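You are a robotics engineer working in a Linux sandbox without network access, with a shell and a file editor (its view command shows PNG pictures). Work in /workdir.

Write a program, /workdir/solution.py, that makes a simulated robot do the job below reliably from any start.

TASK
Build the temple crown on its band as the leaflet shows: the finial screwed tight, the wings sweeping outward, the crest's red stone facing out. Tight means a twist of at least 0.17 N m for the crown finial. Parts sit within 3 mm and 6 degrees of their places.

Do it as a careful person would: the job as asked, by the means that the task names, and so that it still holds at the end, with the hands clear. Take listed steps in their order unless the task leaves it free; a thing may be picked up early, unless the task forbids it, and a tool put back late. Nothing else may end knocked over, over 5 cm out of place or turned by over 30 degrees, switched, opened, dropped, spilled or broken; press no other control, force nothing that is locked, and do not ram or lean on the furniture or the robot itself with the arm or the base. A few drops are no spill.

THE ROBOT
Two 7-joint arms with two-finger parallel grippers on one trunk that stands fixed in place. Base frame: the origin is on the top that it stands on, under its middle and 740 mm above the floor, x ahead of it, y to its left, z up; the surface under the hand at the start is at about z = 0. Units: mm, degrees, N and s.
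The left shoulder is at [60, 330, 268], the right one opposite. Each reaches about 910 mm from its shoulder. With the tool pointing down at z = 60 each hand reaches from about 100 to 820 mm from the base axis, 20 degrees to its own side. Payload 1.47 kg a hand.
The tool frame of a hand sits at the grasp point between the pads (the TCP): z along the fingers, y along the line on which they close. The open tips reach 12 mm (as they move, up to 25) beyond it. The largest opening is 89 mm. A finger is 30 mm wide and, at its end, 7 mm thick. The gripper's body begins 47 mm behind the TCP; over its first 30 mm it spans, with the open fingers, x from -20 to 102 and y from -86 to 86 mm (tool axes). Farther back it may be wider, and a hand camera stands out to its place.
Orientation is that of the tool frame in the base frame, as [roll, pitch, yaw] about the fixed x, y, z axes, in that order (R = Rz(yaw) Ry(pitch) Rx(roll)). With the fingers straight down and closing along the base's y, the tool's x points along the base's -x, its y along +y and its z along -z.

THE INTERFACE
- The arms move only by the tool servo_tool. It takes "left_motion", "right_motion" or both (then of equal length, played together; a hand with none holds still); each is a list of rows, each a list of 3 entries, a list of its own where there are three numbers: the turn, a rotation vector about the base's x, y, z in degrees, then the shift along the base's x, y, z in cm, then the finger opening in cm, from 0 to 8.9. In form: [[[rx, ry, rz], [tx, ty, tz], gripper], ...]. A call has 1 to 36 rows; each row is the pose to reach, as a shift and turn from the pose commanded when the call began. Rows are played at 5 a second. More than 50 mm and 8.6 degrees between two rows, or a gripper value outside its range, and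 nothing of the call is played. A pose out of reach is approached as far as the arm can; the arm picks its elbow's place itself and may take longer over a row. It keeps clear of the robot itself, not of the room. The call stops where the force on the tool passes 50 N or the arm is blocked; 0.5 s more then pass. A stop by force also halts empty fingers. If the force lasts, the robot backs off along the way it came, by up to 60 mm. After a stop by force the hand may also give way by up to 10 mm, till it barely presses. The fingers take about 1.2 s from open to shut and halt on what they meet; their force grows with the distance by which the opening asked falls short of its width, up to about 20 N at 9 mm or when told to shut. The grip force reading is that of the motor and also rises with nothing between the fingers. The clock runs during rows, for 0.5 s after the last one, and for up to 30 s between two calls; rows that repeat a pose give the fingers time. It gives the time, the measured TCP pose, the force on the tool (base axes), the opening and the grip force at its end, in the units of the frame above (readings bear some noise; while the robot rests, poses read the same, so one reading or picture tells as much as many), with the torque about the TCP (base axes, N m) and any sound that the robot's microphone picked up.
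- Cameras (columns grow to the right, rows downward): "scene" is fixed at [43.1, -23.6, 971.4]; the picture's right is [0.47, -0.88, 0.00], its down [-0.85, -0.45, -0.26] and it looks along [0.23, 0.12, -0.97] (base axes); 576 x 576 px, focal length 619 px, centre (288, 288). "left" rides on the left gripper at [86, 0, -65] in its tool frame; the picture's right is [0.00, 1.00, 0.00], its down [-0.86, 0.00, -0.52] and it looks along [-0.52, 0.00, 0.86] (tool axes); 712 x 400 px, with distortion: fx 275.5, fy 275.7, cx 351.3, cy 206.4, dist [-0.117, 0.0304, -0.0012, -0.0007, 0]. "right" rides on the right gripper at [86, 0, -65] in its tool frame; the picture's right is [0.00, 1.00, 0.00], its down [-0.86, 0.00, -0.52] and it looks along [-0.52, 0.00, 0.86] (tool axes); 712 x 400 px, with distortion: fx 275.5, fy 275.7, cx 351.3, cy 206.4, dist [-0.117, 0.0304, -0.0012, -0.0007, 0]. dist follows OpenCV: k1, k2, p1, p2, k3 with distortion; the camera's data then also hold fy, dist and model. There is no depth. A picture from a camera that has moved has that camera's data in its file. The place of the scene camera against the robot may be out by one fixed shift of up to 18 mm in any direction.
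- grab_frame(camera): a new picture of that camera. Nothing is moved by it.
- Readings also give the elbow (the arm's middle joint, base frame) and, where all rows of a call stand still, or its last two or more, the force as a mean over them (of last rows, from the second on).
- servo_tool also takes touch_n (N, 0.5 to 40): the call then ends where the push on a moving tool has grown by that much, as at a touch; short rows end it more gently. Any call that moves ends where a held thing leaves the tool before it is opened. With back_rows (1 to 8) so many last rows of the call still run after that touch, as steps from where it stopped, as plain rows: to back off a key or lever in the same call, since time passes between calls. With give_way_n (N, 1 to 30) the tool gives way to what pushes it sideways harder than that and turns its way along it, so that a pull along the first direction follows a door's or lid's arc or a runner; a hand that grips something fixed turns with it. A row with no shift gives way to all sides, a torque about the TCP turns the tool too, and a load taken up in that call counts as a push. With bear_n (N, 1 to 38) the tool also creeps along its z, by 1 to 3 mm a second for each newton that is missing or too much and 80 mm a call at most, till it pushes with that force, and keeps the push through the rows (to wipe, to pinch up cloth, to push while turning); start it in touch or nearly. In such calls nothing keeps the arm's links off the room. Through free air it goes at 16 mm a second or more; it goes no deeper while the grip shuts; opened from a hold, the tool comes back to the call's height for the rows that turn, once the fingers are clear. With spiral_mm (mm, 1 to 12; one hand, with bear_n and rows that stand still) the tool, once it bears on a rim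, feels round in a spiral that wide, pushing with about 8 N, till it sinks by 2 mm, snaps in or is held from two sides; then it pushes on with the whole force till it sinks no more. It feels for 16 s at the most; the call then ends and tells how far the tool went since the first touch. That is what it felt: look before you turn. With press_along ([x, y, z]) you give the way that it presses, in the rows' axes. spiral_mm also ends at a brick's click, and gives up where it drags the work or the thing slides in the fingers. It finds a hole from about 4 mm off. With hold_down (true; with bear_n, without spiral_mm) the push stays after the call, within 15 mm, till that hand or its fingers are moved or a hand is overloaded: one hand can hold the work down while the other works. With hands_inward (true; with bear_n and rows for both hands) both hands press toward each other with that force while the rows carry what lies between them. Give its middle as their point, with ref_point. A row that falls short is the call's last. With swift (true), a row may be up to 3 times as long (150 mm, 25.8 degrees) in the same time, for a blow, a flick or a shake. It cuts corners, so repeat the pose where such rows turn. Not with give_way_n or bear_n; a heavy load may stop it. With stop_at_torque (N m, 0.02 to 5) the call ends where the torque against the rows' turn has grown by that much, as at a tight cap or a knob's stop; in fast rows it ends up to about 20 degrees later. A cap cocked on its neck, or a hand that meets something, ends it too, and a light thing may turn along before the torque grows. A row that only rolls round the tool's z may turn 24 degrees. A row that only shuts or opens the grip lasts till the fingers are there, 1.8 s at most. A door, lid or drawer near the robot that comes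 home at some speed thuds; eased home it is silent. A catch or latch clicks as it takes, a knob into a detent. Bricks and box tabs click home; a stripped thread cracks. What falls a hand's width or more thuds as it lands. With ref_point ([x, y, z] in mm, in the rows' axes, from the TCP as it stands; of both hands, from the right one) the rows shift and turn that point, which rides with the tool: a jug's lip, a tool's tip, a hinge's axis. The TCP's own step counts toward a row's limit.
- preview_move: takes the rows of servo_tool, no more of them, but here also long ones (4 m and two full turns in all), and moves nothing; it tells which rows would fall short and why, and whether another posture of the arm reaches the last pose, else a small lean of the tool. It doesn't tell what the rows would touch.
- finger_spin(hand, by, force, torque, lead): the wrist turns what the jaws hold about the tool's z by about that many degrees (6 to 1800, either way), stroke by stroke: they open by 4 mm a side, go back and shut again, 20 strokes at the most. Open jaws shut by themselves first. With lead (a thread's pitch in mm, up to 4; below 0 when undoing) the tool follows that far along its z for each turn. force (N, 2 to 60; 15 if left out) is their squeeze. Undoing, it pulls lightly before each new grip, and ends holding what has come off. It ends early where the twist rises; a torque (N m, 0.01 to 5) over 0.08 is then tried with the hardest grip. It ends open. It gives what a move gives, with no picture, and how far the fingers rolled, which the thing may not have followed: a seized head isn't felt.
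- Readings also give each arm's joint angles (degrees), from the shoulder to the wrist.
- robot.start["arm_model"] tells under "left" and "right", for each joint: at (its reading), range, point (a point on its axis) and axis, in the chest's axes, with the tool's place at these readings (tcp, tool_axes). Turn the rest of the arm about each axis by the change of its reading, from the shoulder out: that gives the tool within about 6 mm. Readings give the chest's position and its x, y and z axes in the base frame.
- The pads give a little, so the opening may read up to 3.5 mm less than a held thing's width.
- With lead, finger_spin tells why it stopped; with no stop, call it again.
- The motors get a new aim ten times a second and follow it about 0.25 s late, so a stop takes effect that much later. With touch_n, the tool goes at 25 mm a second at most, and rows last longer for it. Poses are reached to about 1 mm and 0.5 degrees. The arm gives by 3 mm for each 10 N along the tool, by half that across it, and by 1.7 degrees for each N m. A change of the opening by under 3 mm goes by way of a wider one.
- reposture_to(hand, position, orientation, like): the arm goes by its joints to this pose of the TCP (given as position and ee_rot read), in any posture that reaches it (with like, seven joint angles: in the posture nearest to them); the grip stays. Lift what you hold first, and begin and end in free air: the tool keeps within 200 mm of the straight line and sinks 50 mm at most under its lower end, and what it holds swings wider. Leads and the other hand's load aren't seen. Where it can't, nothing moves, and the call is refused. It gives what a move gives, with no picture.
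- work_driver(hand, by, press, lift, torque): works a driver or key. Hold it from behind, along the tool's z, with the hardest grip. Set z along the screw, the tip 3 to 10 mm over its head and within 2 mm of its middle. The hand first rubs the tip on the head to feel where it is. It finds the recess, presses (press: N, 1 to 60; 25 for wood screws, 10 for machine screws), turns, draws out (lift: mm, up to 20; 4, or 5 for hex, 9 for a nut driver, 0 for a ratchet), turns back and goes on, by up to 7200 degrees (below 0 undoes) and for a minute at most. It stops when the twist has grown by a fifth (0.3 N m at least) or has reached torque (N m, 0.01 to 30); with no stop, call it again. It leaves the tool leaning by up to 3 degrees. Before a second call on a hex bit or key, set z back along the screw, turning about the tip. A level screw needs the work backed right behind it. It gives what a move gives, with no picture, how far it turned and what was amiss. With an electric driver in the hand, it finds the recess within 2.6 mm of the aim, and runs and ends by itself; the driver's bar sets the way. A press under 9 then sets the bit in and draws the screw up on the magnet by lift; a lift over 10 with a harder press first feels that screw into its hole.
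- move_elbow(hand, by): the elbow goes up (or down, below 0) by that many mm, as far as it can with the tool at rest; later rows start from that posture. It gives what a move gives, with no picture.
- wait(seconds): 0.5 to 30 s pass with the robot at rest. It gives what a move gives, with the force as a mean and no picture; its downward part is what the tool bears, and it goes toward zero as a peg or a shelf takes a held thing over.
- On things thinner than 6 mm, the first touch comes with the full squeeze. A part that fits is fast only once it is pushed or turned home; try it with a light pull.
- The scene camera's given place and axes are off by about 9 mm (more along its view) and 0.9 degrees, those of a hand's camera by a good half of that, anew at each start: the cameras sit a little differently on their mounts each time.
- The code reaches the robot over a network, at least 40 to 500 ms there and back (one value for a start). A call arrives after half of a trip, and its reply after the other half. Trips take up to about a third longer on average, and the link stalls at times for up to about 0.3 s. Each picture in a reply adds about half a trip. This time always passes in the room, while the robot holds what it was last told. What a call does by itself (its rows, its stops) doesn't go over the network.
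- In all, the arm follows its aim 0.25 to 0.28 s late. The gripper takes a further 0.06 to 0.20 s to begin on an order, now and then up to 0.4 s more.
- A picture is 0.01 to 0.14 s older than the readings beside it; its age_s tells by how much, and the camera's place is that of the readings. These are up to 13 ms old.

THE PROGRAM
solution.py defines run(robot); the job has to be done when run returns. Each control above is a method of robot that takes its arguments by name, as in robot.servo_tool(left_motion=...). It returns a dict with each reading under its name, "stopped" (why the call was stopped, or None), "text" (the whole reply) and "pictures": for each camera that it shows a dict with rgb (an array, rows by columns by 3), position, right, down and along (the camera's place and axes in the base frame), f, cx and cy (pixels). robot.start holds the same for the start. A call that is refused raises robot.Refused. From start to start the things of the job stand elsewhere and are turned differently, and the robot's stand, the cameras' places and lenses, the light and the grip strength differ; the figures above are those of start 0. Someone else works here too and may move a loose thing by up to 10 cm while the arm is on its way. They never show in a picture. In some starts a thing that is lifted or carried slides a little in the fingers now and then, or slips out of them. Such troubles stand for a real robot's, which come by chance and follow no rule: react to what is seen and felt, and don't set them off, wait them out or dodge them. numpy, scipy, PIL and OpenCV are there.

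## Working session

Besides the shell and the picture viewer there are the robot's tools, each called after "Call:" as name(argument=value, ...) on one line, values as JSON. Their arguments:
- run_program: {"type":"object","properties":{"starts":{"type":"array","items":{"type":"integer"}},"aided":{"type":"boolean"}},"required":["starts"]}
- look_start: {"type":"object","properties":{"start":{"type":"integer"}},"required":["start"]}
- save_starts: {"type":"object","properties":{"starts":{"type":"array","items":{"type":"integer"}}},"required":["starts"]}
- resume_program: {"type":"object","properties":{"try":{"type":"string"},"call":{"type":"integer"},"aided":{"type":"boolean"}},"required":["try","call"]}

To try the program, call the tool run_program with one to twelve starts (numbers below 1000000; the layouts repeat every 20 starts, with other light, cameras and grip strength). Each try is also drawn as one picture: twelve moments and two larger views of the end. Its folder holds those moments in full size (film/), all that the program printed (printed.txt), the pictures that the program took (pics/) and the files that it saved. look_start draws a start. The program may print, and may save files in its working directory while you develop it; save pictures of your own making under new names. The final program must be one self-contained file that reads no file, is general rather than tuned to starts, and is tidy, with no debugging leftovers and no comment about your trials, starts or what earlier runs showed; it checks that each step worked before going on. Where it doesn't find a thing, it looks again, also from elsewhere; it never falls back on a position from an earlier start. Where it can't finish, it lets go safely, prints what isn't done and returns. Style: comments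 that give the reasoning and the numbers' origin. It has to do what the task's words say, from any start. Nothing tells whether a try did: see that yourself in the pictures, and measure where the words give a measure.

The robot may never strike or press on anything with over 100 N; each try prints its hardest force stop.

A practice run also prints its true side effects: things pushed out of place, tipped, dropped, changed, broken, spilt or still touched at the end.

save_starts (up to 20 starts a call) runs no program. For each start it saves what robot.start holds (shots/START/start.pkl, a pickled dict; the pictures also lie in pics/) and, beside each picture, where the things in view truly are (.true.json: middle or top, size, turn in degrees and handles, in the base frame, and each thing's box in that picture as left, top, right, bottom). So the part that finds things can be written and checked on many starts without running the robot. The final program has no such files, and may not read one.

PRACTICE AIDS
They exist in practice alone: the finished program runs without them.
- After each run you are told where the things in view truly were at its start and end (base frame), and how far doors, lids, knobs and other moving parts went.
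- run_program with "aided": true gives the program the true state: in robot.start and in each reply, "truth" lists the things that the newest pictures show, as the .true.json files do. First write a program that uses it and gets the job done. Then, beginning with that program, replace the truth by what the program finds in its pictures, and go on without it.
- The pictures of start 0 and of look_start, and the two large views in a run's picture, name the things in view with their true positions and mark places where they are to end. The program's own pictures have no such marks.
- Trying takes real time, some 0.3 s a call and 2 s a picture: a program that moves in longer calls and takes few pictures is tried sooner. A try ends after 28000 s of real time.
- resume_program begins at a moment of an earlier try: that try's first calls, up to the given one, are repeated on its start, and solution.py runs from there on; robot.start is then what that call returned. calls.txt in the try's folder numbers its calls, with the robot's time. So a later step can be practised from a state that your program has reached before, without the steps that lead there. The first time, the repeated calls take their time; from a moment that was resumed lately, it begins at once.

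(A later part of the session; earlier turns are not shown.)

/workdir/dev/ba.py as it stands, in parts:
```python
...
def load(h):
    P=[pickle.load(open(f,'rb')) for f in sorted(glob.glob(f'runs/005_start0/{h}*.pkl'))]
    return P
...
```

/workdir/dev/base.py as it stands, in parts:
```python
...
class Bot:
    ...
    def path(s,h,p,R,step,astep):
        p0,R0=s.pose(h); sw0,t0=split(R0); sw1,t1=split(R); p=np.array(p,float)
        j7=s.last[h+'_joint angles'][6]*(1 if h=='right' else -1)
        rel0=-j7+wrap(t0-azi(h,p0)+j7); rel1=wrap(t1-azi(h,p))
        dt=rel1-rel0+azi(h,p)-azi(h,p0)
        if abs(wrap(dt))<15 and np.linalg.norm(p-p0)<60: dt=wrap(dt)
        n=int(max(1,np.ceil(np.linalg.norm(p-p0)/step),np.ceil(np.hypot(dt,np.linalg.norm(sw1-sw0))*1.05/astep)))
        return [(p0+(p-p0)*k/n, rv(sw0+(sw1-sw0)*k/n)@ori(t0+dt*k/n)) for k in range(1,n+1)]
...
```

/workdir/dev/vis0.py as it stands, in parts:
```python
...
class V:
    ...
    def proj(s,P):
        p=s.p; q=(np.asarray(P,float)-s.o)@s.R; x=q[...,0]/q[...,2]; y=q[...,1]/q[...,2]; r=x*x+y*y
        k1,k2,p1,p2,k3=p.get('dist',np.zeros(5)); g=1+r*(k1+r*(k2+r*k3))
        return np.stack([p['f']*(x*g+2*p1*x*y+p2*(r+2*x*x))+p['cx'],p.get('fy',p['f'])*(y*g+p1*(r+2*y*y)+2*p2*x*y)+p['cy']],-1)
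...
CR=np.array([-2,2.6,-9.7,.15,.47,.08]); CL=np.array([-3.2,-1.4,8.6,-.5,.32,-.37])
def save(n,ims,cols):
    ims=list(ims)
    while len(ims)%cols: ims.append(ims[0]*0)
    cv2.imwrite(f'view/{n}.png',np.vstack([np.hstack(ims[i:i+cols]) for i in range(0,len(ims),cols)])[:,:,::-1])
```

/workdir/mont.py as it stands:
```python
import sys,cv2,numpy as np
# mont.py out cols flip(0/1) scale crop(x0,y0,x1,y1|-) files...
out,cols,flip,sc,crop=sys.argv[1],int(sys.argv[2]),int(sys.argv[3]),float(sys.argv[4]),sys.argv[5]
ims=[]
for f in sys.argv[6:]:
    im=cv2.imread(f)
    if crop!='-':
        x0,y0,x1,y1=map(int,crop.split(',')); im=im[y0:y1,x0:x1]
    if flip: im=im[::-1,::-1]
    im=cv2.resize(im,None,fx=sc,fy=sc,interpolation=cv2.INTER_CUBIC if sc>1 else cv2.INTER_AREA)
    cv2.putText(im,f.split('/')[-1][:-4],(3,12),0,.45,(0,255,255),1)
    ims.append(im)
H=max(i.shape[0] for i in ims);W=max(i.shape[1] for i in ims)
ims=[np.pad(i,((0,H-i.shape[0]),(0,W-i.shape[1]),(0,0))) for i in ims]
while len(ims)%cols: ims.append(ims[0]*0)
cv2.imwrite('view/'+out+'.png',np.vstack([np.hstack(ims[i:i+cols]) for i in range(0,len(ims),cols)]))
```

View /workdir/view/a.png

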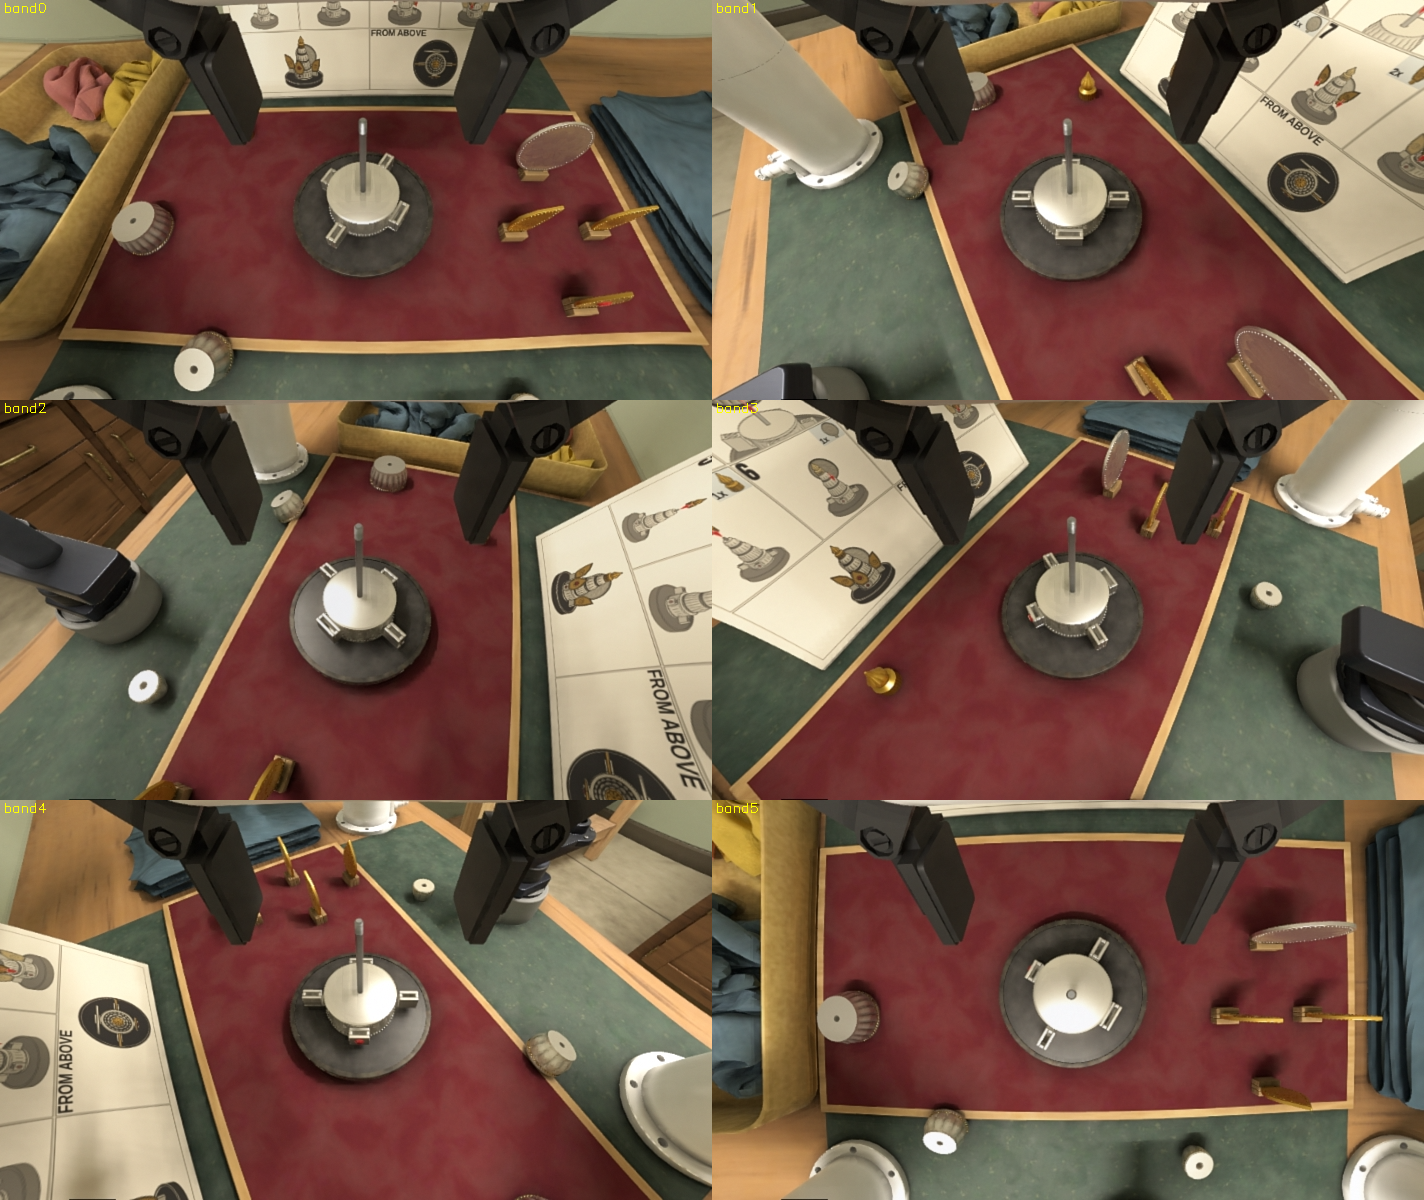

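View /workdir/view/b.png

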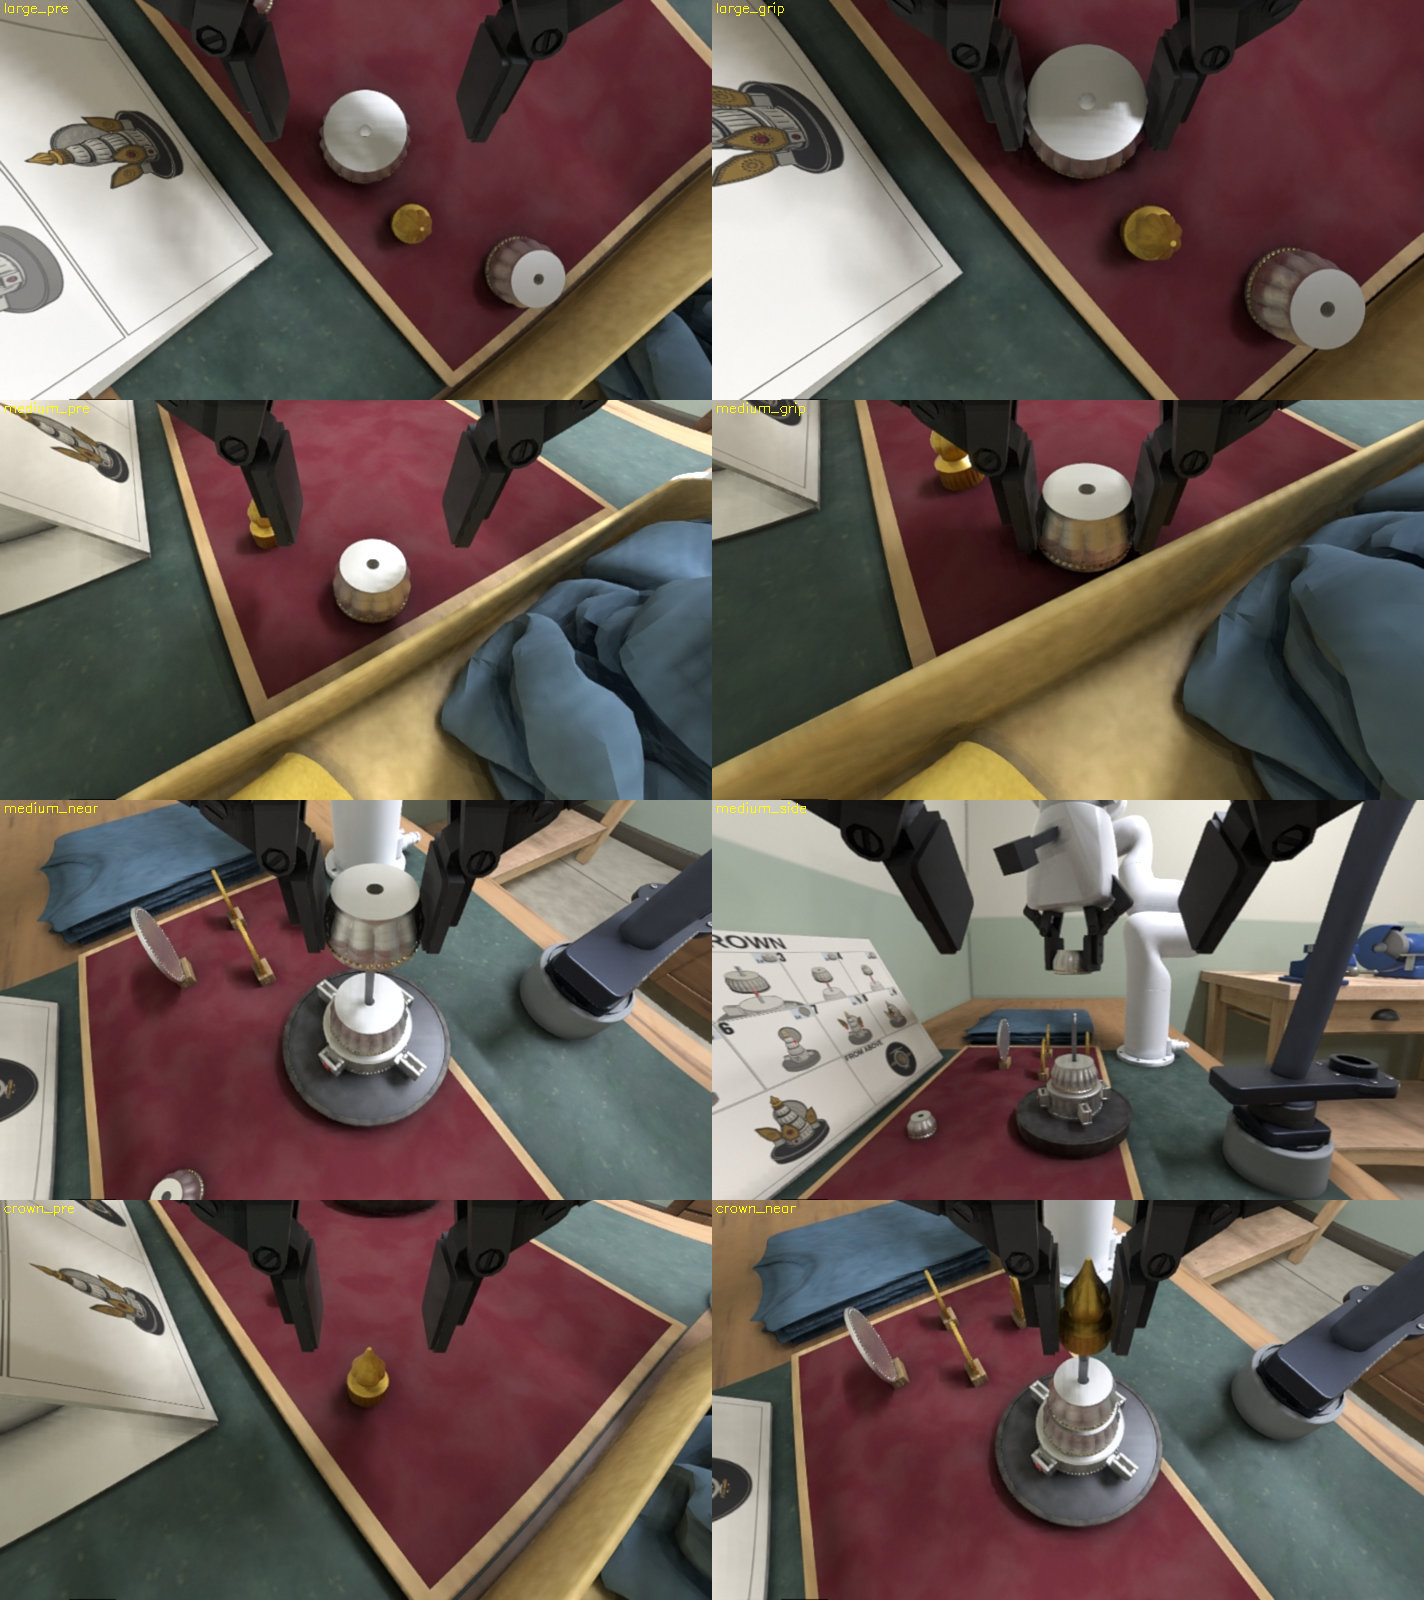

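```bash
cd /workdir; python3 mont.py a 2 1 1 - runs/006_start0/mast[0-2].png runs/006_start0/small0.png; python3 mont.py b 4 1 .55 - $(for i in $(seq 0 19); do echo shots/$i/pics/000_right.png; done); grep -v "^go\|^settle" runs/009_start7/printed.txt | cut -c1-400 | head -40
```

```text
foot [300.9 -49.6  56.9]
spiral r [298.8 -69.  116.1]  F [7.7, -4.4, 7.6] T [-0.24, -0.41, -0.11] w 3.3 25.6 J [ 91 -37 -62 170  20   8 -82] ez 514.6 None t 62.5
['clock: 62.5', "right joints allow a turn about the tool's z of: [290.0, -160.0]", 'the right tool went since the first touch: [-2.2, -0.1, -1.9]']
seat [300.  -49.4  45. ]
['clock: 63.9', "right joints allow a turn about the tool's z of: [290.0, -160.0]", "stopped in row 3 (right hand): the force on the tool changed by as much as was asked; the commanded pose now lies on the row's line, as far along as the tool got"]
[{'name': 'round crown fan', 'centre': [300.0, -49.0, 94.0], 'size': [82.0, 4.0, 94.0], 'yaw': -90.0, 'tilt': 0, 'foot_top_z': [47.0, 141.0]}]
foot [259.4 -97.5  46.8]
seat [260.1 -97.2  47.1]
['clock: 99.8', "right joints allow a turn about the tool's z of: [20.0, -150.0]", "stopped in row 3 (right hand): the force on the tool changed by as much as was asked; the commanded pose now lies on the row's line, as far along as the tool got"]
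[{'name': 'crown wing', 'centre': [260.0, -103.0, 80.0], 'size': [36.0, 4.0, 65.0], 'yaw': -90.0, 'tilt': 0, 'foot_top_z': [47.0, 112.0]}, {'name': 'crown wing', 'centre': [275.0, -305.0, 46.0], 'size': [36.0, 4.0, 65.0], 'yaw': -90.0, 'tilt': 0, 'foot_top_z': [13.0, 78.0]}]
foot [259.5  -2.3  46.7]
seat [259.7  -2.3  46.7]
['clock: 144.5', "right joints allow a turn about the tool's z of: [210.0, -140.0]", "stopped in row 4 (right hand): the force on the tool changed by as much as was asked; the commanded pose now lies on the row's line, as far along as the tool got"]
[{'name': 'crown wing', 'centre': [260.0, -103.0, 80.0], 'size': [36.0, 4.0, 65.0], 'yaw': -90.0, 'tilt': 0, 'foot_top_z': [47.0, 112.0]}, {'name': 'crown wing', 'centre': [260.0, 3.0, 80.0], 'size': [36.0, 4.0, 65.0], 'yaw': 90.0, 'tilt': 0, 'foot_top_z': [47.0, 112.0]}]
foot [219.9 -49.4  47.9]
seat [219.9 -50.   46.8]
['clock: 185.4', "right joints allow a turn about the tool's z of: [190.0, -280.0]", "stopped in row 4 (right hand): the force on the tool changed by as much as was asked; the commanded pose now lies on the row's line, as far along as the tool got"]
[{'name': 'leaf crest', 'centre': [220.0, -50.0, 82.0], 'size': [39.0, 4.0, 69.0], 'yaw': -90.0, 'tilt': 0, 'foot_top_z': [47.0, 116.0]}]
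```

View /workdir/view/a.png

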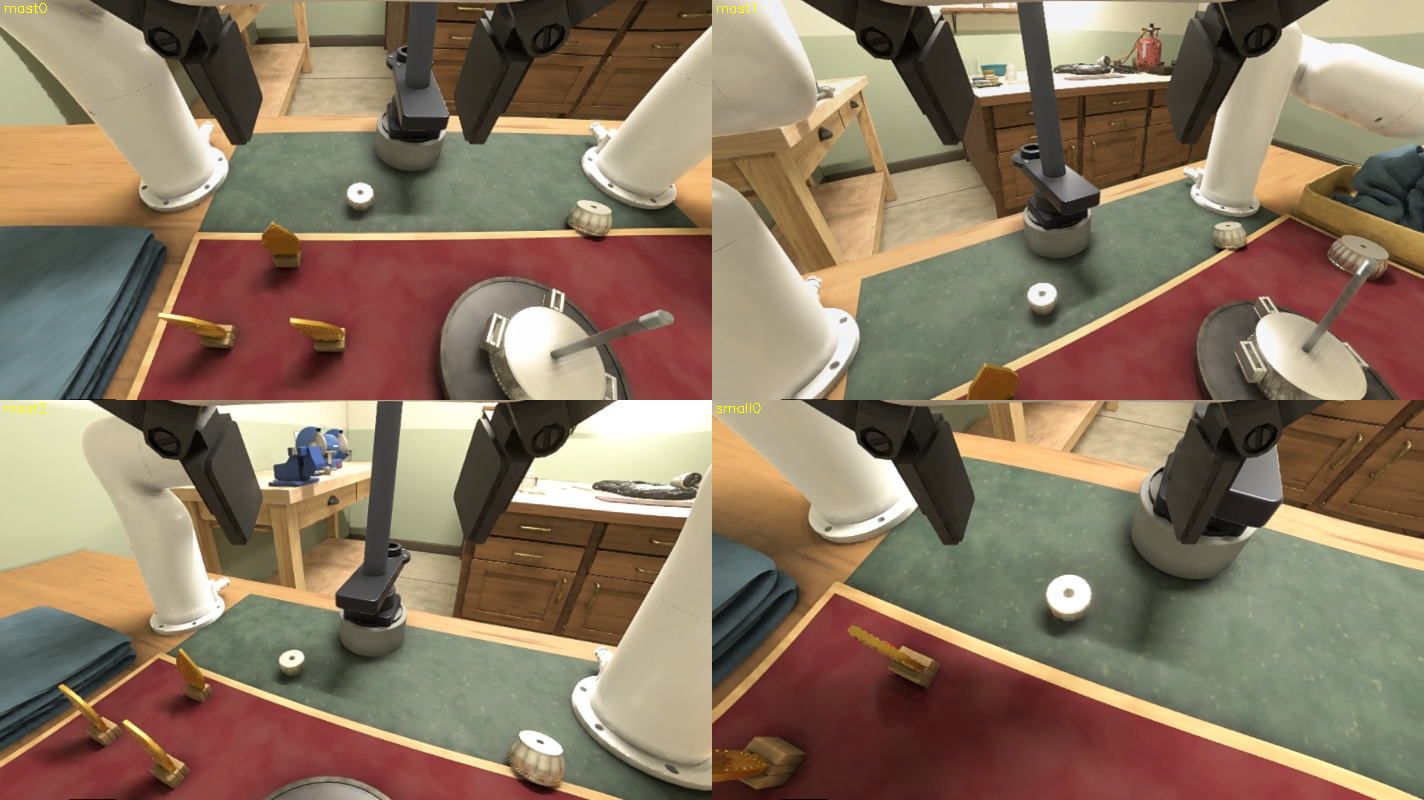

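View /workdir/view/b.png

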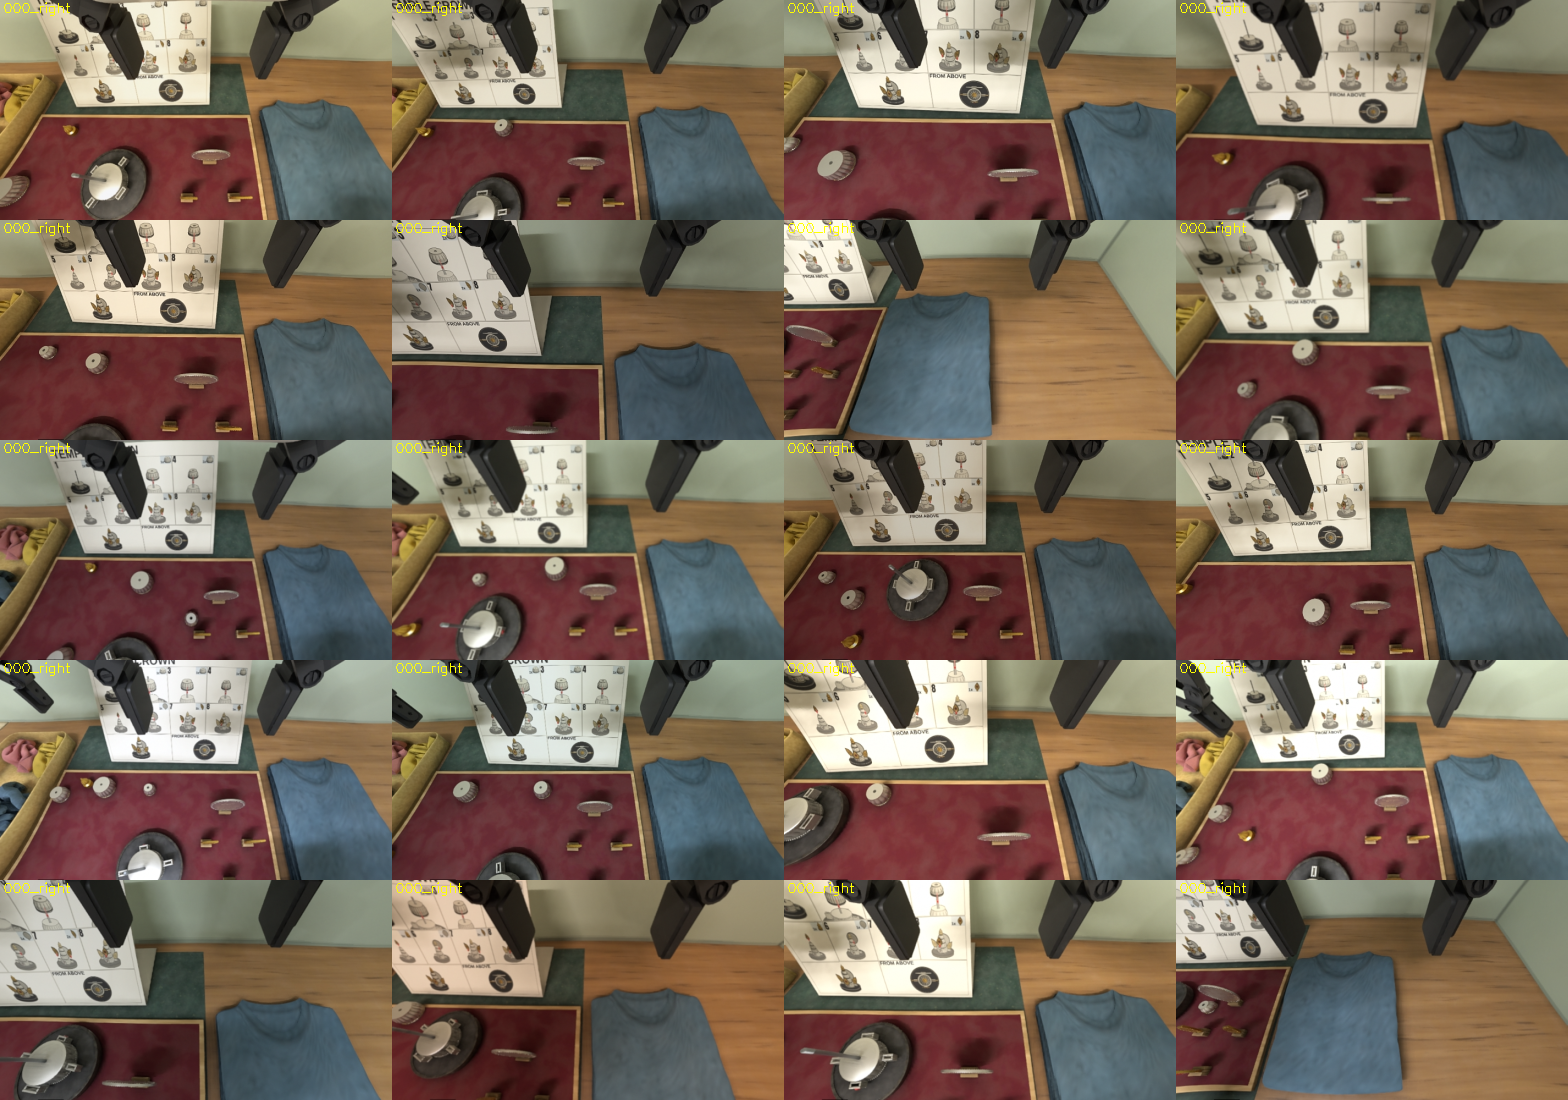

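```bash
cd /workdir; cat > dev/m4.py <<'E'
import sys; sys.path.insert(0,'dev')
from vis0 import *
import json
ims=[]
def circ(c,r,z): a=np.radians(np.arange(0,360,10)); return np.c_[c[0]+r*np.cos(a),c[1]+r*np.sin(a),a*0+z]
for f in ['006_start0/mast0','006_start0/mast1','006_start0/mast2','008_start12/medium_side']:
    p=pickle.load(open(f'runs/{f}.pkl','rb'))
    h=min(p['tools'],key=lambda h:np.linalg.norm(p['tools'][h][0]-p['position']))
    v=V(p,(CR if h=='right' else CL)*('start0' in f)); im=cv2.resize(v.rgb,None,fx=2,fy=2)
    P=[circ((0,0),48,0),circ((0,0),48,45)]+[circ((25,0),15,z) for z in(110,200,300,400)]+[circ((60,s*330),r,z) for s in(1,-1) for r,z in((63,0),(48,100),(48,200))]
    P.append(np.array([[x,y,z] for x in np.linspace(-60,85,12) for y in(-25,25) for z in(90,105)]))
    P=np.vstack(P); ok=((P-v.o)@v.R)[:,2]>50
    for u in v.proj(P[ok]):
        if abs(u).max()<2000: cv2.circle(im,tuple((u*2+.5).astype(int)),1,(255,255,0),-1)
    ims.append(cv2.resize(im[::-1,::-1],None,fx=.6,fy=.6,interpolation=cv2.INTER_AREA))
save('a',ims,2)
# reading vs picture pose
import glob
for run in ['005_start0','008_start12','009_start7']:
  for h in('left','right'):
    D=[]
    for f in sorted(glob.glob(f'runs/{run}/*.pkl')):
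        p=pickle.load(open(f,'rb'))
        if 'tools' not in p: continue
        t,R=p['tools'][h]
        if np.linalg.norm(t-p['position'])>125: continue
        C=np.array([p['right'],p['down'],p['along']]).T
        N=np.array([[0,1,0],[-.8565,0,-.516],[-.516,0,.8565]]).T
        D.append(np.r_[R.T@(p['position']-t),p['position']-t-R@[86,0,-65],Rot.from_matrix(R.T@C@N.T).as_rotvec(degrees=True),Rot.from_matrix(C@N.T@R.T).as_rotvec(degrees=True)])
    if D: D=np.array(D); print(run,h,len(D),D.mean(0),D.std(0))
E
python3 dev/m4.py
```

```text
008_start12 left 9 [ 87.8    0.31 -63.84   0.31   0.27  -2.13   0.01  -0.02   0.11  -0.02  -0.08  -0.08] [0.09 0.17 0.12 0.17 0.14 0.04 0.05 0.02 0.02 0.02 0.03 0.04]
008_start12 right 20 [ 86.02   0.47 -64.69   0.4   -0.24  -0.29  -0.01  -0.02   0.05  -0.02   0.01  -0.05] [0.19 0.23 0.22 0.22 0.22 0.21 0.04 0.06 0.03 0.04 0.05 0.03]
009_start7 left 7 [  3.76   2.72 -29.61   2.74 -83.22  33.03   1.09  28.6   41.71  28.54 -28.7  -30.35] [95.99  3.87 39.97  3.88 95.88 40.23  1.91 33.16 48.16 33.08 33.12 35.08]
009_start7 right 32 [ 85.93  -0.24 -64.87  -0.37  -0.19  -0.19  -0.01  -0.08  -0.03  -0.07  -0.03   0.01] [0.31 0.38 0.26 0.2  0.28 0.24 0.05 0.05 0.03 0.07 0.04 0.04]
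```

View /workdir/view/a.png

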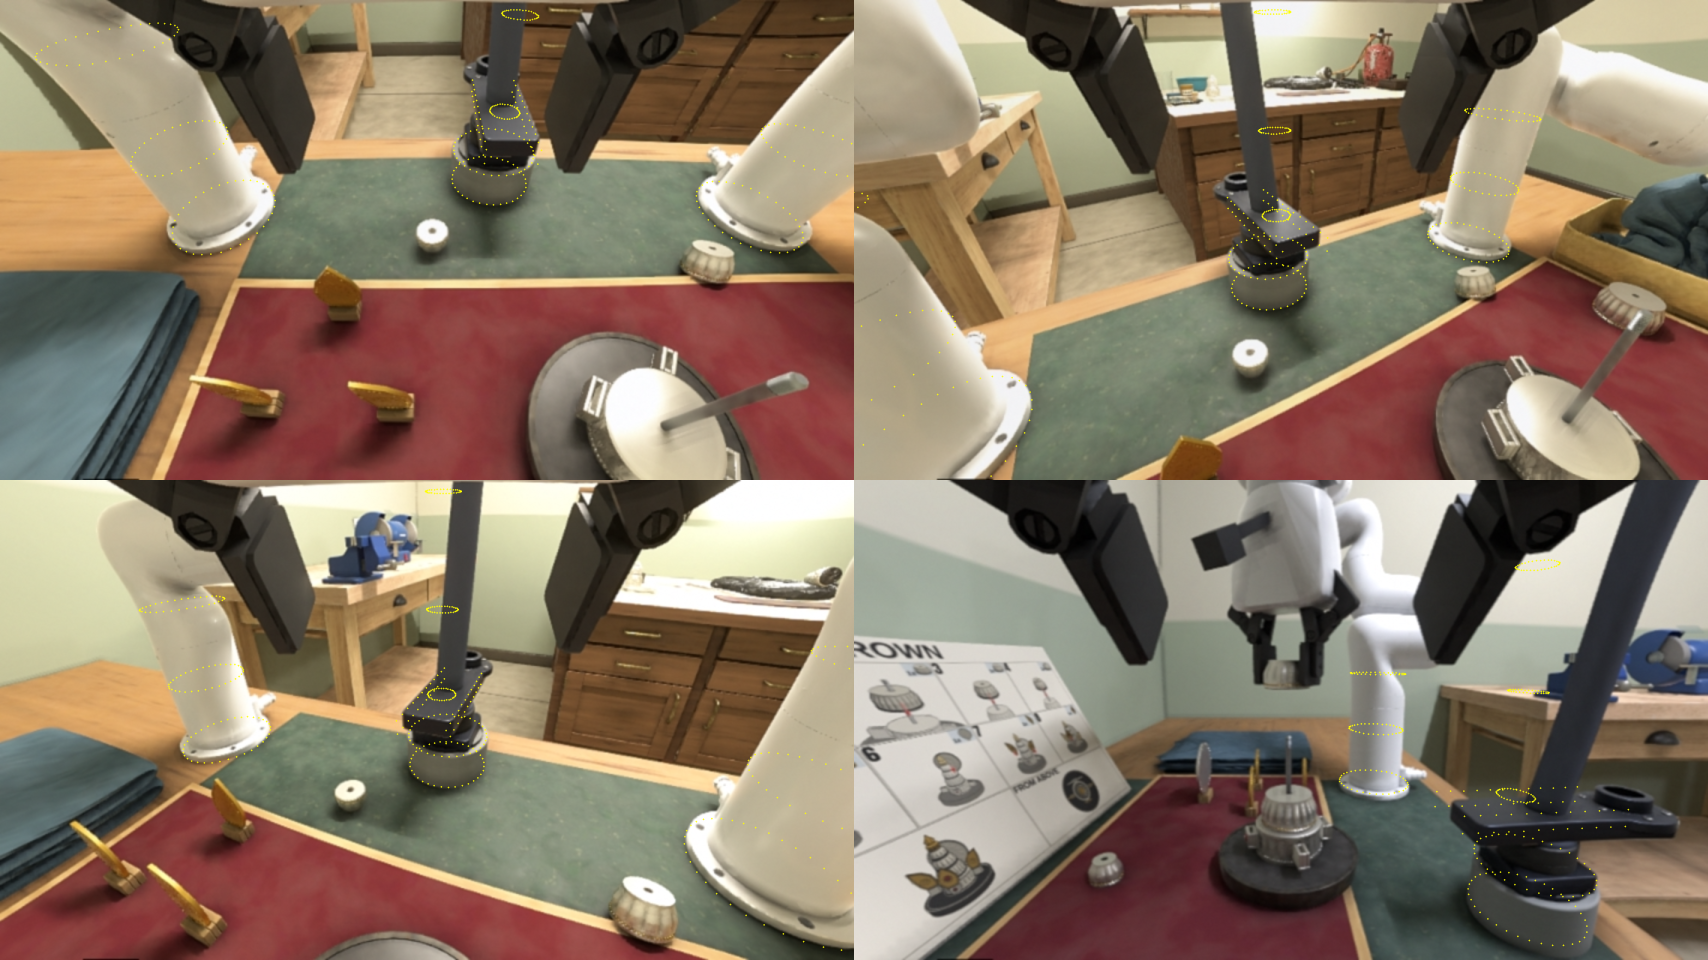

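```bash
cd /workdir; grep "^go r" runs/009_start7/printed.txt | sed -E 's/err.*J/J/' | awk 'NR%2==1' | cut -c1-110 | head -32; echo; grep "^go r\|^spin" runs/008_start12/printed.txt | sed -E 's/(err|F ).*J/J/' | awk 'NR%3==1' | cut -c1-110; grep -n -A8 "^spin" runs/008_start12/printed.txt | cut -c1-250 | tail -12; tail -25 runs/008_start12/printed.txt | cut -c1-300
```

```text
go r [ 350.  -200.5  299.4] J [ 40 -32 -12 134  -7  78   6] ez 543.4 None t 6.8
go r [ 355.9 -269.7  154.2] J [ 55 -56 -72 158 -16  51 -83] ez 445.6 None t 18.7
go r [ 354.8 -269.3   84.2] J [ 64 -51 -88 160 -21  39 -88] ez 451.8 None t 24.0
go r [ 354.6 -270.7  313.8] J [ 54 -62 -50 142  -5  73 -71] ez 437.3 None t 27.3
go r [299.9 -68.9 292.7] J [ 65 -50 -29 155  11  44 -56] ez 492.3 None t 39.9
go r [300.1 -69.1 137.3] J [ 83 -38 -53 169  19  14 -77] ez 518.3 None t 42.7
go r [299.8 -68.7 116.2] J [ 91 -37 -63 170  20   8 -82] ez 515.3 stopped in row 3 (right hand): the force on 
go r [298.8 -94.8 176.8] J [ 66 -46 -43 170  13  27 -72] ez 500.2 None t 66.5
go r [ 274.9 -211.9  230.4] J [ 38 -70 -41 167   0  63 -73] ez 402.6 None t 69.5
go r [ 275.  -213.2   58.6] J [ 54 -43 -77 179  -7  25 -98] ez 489.8 None t 72.7
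go r [ 274.9 -213.5   67.9] J [ 50 -45 -73 179  -7  28 -96] ez 486.5 None t 76.4
go r [329.9 -59.9 270.1] J [  6 -52  49 153  11  38  44] ez 472.5 None t 82.2
go r [ 260.9 -112.6  149.4] J [ 56 -51 -35 178  16  28 -76] ez 485.8 None t 91.3
go r [ 259.6 -111.3   93.4] J [ 74 -42 -53 180  22  10 -88] ez 508.2 stopped in row 13 (right hand): the force
go r [ 259.8 -111.9   93.7] J [ 74 -42 -53 180  22  10 -88] ez 506.9 None t 101.2
go r [ 259.1 -137.   273.7] J [ 46 -66 -23 165  14  57 -64] ez 433.4 None t 103.5
go r [ 275.  -304.8  132.5] J [-16 -54  26 171  23  62  78] ez 478.6 None t 111.4
go r [ 274.6 -305.6   62.8] J [-15 -38  31 177  29  41  77] ez 528.8 None t 118.6
go r [ 274.4 -306.5  292.2] J [-20 -57  16 147  14  89  78] ez 469.9 None t 122.0
go r [260.2   3.4 272.6] J [ 26 -20  28 127  10  71 -40] ez 559.1 None t 133.1
go r [260.2   2.7 115.1] J [ 26  -6  33 143   5  42 -34] ez 563.7 None t 136.0
go r [260.1   3.8  96.5] J [ 26  -3  34 144   2  39 -33] ez 560.5 stopped in row 4 (right hand): the force on 
go r [260.1   4.8 167.5] J [ 27 -13  32 139   8  52 -38] ez 563.8 None t 147.2
go r [ 195.5 -263.6  229.7] J [  7 -85 -40 172   5  90 -88] ez 332.9 None t 151.1
go r [ 194.2 -263.6   66.4] J [   2  -98 -110  181  -65   95  -82] ez 205.1 None t 154.3
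go r [ 195.6 -263.    71.5] J [   2  -99 -108  181  -63   95  -81] ez 204.5 None t 161.1
go r [329.8 -58.9 270.7] J [  0 -62  58 155  24  37  37] ez 430.1 None t 167.0
go r [219.1 -63.  155.4] J [ 88 -86 -85 177 -79  41  -8] ez 294.5 None t 177.7
go r [219.4 -62.8 101.3] J [  92  -80 -104  175  -98   34   -6] ez 309.2 stopped in row 12 (right hand): the f
go r [218.7 -62.8 100.3] J [  92  -80 -104  175 -100   34   -5] ez 306.7 None t 186.8
go r [218.7 -91.4 278.9] J [  48  -32  -25  147 -143  -49   92] ez 542.1 None t 190.0

go r [ 350.3 -200.7  299.6] J [ 24 -32   0 134   0  78  -1] ez 545.7 None t 13.1
go r [413.8  89.9  43.3] J [ 50  24  -3 135 -17 -10  15] ez 512.6 None t 19.8
go r [219.4 -74.2 236.8] J [ 48 -64  11 171  16  43 -11] ez 443.8 None t 29.6
go r [219.2 -76.1  95.3] J [ 84 -38 -53 176 -92  16  60] ez 519.4 stopped in row 18 (right hand): the force on
go r [389.2 232.1 230.8] J [ 79  43 -34  61  23  83 -10] ez 453.1 None t 60.3
go r [389.3 230.5  38.6] J [ 80  52 -30  78  28  58 -15] ez 411.3 None t 69.9
go r [221.2 -73.8 190.7] J [ 92 -36 -31 151 -20  63  18] ez 530.8 None t 82.0
go r [221.5 -72.9 123.6] J [ 92 -28 -36 158 -22  48  17] ez 543.1 None t 92.8
go r [410.9 -39.3  88.6] J [ 88  15 -49 130  17  41 -12] ez 542.5 None t 102.5
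go r [409.7 -42.5 269.6] J [ 95  -8 -53 115  -7  70   5] ez 562.1 None t 113.7
go r [222.1 -72.2 182.7] J [ 93 -36 -33 152 -21  61  18] ez 533.1 stopped in row 6 (right hand): the force on 
go r [218.  -67.1 291.1] J [ 93 -39 -26 137 -16  80  18] ez 525.5 None t 150.0
go r [427.9 156.   39.4] J [ 79  45 -33  91  29  52 -17] ez 441.8 None t 161.3
go r [224.  -73.  237.5] J [ 93 -39 -30 145 -20  71  18] ez 524.2 None t 173.8
spin r [222.  -72.6 177.3]  J [ -2 -50  53 150  41  71 175] ez 480.5 None t 253.5
go r [221.9 -74.5 284. ] J [ 25 -40  24 139  17  78  60] ez 523.3 None t 352.0
114-left_width: 88.8
115-left_grasp_force: 0.0
--
121:spin r [222.3 -73.1 173.3]  F [-0.1, 1.2, -0.3] T [0.02, -0.01, -0.01] w 37.5 0.1 J [ 26 -34  30 153  21  58  60] ez 533.4 the twist at the wrist rose to the torque asked for t 350.1
122-clock: 350.1
123-left_position: [221.6, 150.0, 250.1]
124-left_ee_rot: [179.7, 49.8, 89.7]
125-left_contact_force: [-1.0, 0.3, 0.1]
126-left_mean force: [0.16, 0.07, -0.08]
127-left_wrist_torque: [-0.03, -0.02, 0.0]
128-left_width: 88.8
129-left_grasp_force: 0.2
left_wrist_torque: [0.01, 0.0, 0.01]
left_width: 88.8
left_grasp_force: 0.0
left_joint angles: [-23.0, -74.5, 13.5, 171.3, 59.7, 101.1, 70.6]
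left_elbow: [-183.8, 211.3, 396.1]
right_position: [222.0, -73.1, 173.8]
right_ee_rot: [178.9, -0.
[{'name': 'crown finial', 'centre': [222.0, -73.0, 168.0], 'size': [25.0, 25.0, 42.0], 'yaw': 80.0, 'tilt': 0, 'foot_top_z': [147.0, 189.0]}]
spin r [222.3 -73.1 173.3]  F [-0.1, 1.2, -0.3] T [0.02, -0.01, -0.01] w 37.5 0.1 J [ 26 -34  30 153  21  58  60] ez 533.4 the twist at the wrist rose to the torque asked for t 350.1
clock: 350.1
left_position: [221.6, 150.0, 250.1]
left_ee_rot: [179.7, 49.8, 89.7]
left_contact_force: [-1.0, 0.3, 0.1]
left_mean force: [0.16, 0.07, -0.08]
left_wrist_torque: [-0.03, -0.02, 0.0]
left_width: 88.8
left_grasp_force: 0.2
left_joint angles: [-23.0, -74.5, 13.5, 171.3, 59.7, 101.1, 70.6]
left_elbow: [-183.8, 211.3, 396.1]
right_position: [222.3, -73.1, 173.3]
right_ee_rot: [-179.3, 1.0
[{'name': 'crown finial', 'centre': [222.0, -73.0, 168.0], 'size': [25.0, 25.0, 42.0], 'yaw': -72.0, 'tilt': 0, 'foot_top_z': [147.0, 189.0]}]
go r [221.9 -74.5 284. ] err [-0.4 -1.4  0.7] [ 0.06 -0.13 -0.1 ] F [0.3, 0.6, -0.5] T [0.01, 0.0, 0.02] w 45.3 0.1 J [ 25 -40  24 139  17  78  60] ez 523.3 None t 352.0
[{'name': 'crown finial', 'centre': [222.0, -73.0, 168.0], 'size': [25.0, 25.0, 42.0], 'yaw': -72.0, 'tilt': 0, 'foot_top_z': [147.0, 189.0]}]
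go l [330.2 399.7 300.9] err [ 0.2 -0.3  0.9] [-0.1  0.  -0.1] F [0.4, 0.1, -0.2] T [-0.01, -0.02, 0.0] w 88.8 0.1 J [-16 -40   1 139   1  81 -16] ez 527.3 None t 356.4
```

```bash
cd /workdir; python3 -c "
import pickle,numpy as np
from scipy.spatial.transform import Rotation as Rot
np.set_printoptions(precision=2,suppress=True,linewidth=200)
for s in range(20):
    d=pickle.load(open(f'shots/{s}/start.pkl','rb')); o=[]
    for h in('left','right'):
        p=d['pictures'][h]; R=Rot.from_euler('xyz',d[h+'_ee_rot'],degrees=True).as_matrix(); t=np.array(d[h+'_position'])
        o+= [R.T@(p['position']-t), R.T@p['along'], np.array(d['arm_model'][h]['tcp'])+d['chest position']-t]
    print(s,*o)
"; cat runs/005_start0/pics/003*.json | head -30; ls runs/005_start0/pics | head -5
```

```text
0 [ 86.3   0.6 -63.7] [-0.52  0.    0.86] [ 0.   0.2 -0.1] [ 85.6   0.1 -64.6] [-0.52  0.    0.86] [-0.1  0.2 -0. ]
1 [ 86.   -0.6 -63.9] [-0.52 -0.    0.86] [-0.  -0.1  0. ] [ 87.     0.05 -64.9 ] [-0.52 -0.    0.86] [-0.3  0.1  0.4]
2 [ 85.9   0.1 -64. ] [-0.52  0.    0.86] [ 0.2 -0.1  0.2] [ 85.9  -0.6 -64.6] [-0.52  0.    0.86] [-0.2 -0.1  0.2]
3 [ 86.59   0.   -64.05] [-0.52 -0.    0.86] [ 0.1 -0.2 -0.1] [ 85.7   0.3 -64.4] [-0.52 -0.    0.86] [ 0.3 -0.2 -0.2]
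4 [ 86.29  -0.45 -63.45] [-0.52 -0.    0.86] [ 0.  -0.3 -0.1] [ 87.4    0.35 -64.2 ] [-0.52  0.    0.86] [-0.2  0.   0. ]
5 [ 86.3  -0.4 -63.9] [-0.52 -0.    0.86] [0.1 0.  0. ] [ 87.1   0.3 -64.7] [-0.52 -0.    0.86] [-0.1 -0.2  0.2]
6 [ 86.09   0.09 -64.15] [-0.52 -0.    0.86] [ 0.2  0.3 -0.2] [ 86.71  -0.49 -64.75] [-0.52 -0.    0.86] [0.1 0.2 0.2]
7 [ 86.1  -0.4 -63.8] [-0.52  0.    0.86] [ 0.2 -0.1 -0.2] [ 87.   -0.6 -64.4] [-0.52 -0.    0.86] [-0.1 -0.3 -0.3]
8 [ 86.6   -0.45 -64.  ] [-0.52 -0.    0.86] [-0.1 -0.1  0.1] [ 87.   -0.1 -64.7] [-0.52 -0.    0.86] [-0.3 -0.2 -0.1]
9 [ 86.    0.6 -63.6] [-0.52 -0.    0.86] [ 0.  -0.1  0. ] [ 85.5  -0.3 -64.5] [-0.52 -0.    0.86] [0.  0.  0.2]
10 [ 86.2  -0.3 -64. ] [-0.52  0.    0.86] [-0. -0.  0.] [ 87.1   0.2 -64.3] [-0.52  0.    0.86] [-0.1  0.  -0.1]
11 [ 86.5  -0.3 -64. ] [-0.52  0.    0.86] [-0.2  0.  -0.1] [ 86.8   0.4 -64.6] [-0.52  0.    0.86] [-0.1  0.  -0.1]
12 [ 86.8   0.2 -63.5] [-0.52  0.    0.86] [0.1 0.2 0. ] [ 85.9  -0.6 -64.7] [-0.52 -0.    0.86] [0.3 0.1 0.1]
13 [ 86.4   0.2 -63.9] [-0.52  0.    0.86] [0.1 0.  0.2] [ 85.8   0.5 -64.8] [-0.52  0.    0.86] [-0.1  0.   0.2]
14 [ 86.    0.  -63.8] [-0.52 -0.    0.86] [-0.1 -0.2  0. ] [ 86.3  -0.8 -64.5] [-0.52 -0.    0.86] [-0.4  0.  -0.1]
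15 [ 86.5  -0.7 -63.9] [-0.52 -0.    0.86] [-0.1 -0.4 -0.1] [ 86.7   0.3 -64.5] [-0.52 -0.    0.86] [ 0.1 -0.1  0. ]
16 [ 85.9  -0.1 -64.1] [-0.52  0.    0.86] [-0.2  0.1  0.1] [ 86.9  -0.5 -64.4] [-0.52  0.    0.86] [-0.2  0.1  0.1]
17 [ 86.    0.  -64.1] [-0.52  0.    0.86] [0.1 0.2 0. ] [ 87.1  -0.4 -64.6] [-0.52  0.    0.86] [0.1 0.  0.2]
18 [ 86.1  -0.2 -64. ] [-0.52  0.    0.86] [-0.1 -0.1 -0.2] [ 86.7  -0.7 -64.5] [-0.52  0.    0.86] [-0.2 -0.1 -0.2]
19 [ 86.   -0.1 -64. ] [-0.52  0.    0.86] [ 0.  -0.1  0. ] [ 86.21  -0.49 -64.55] [-0.52  0.    0.86] [0.1 0.  0.2]
{"position": [239.2, 49.1, 312.6], "right": [-0.0008, 1.0, 0.0026], "down": [0.8565, -0.0007, 0.5161], "along": [0.5161, 0.0027, -0.8565], "f": 275.5, "cx": 351.3, "cy": 206.4, "fy": 275.7, "dist": [-0.117, 0.0304, -0.0012, -0.0007, 0], "model": "radial", "age_s": 0.038}000_left.json
000_left.png
000_right.json
000_right.png
000_scene.json
```

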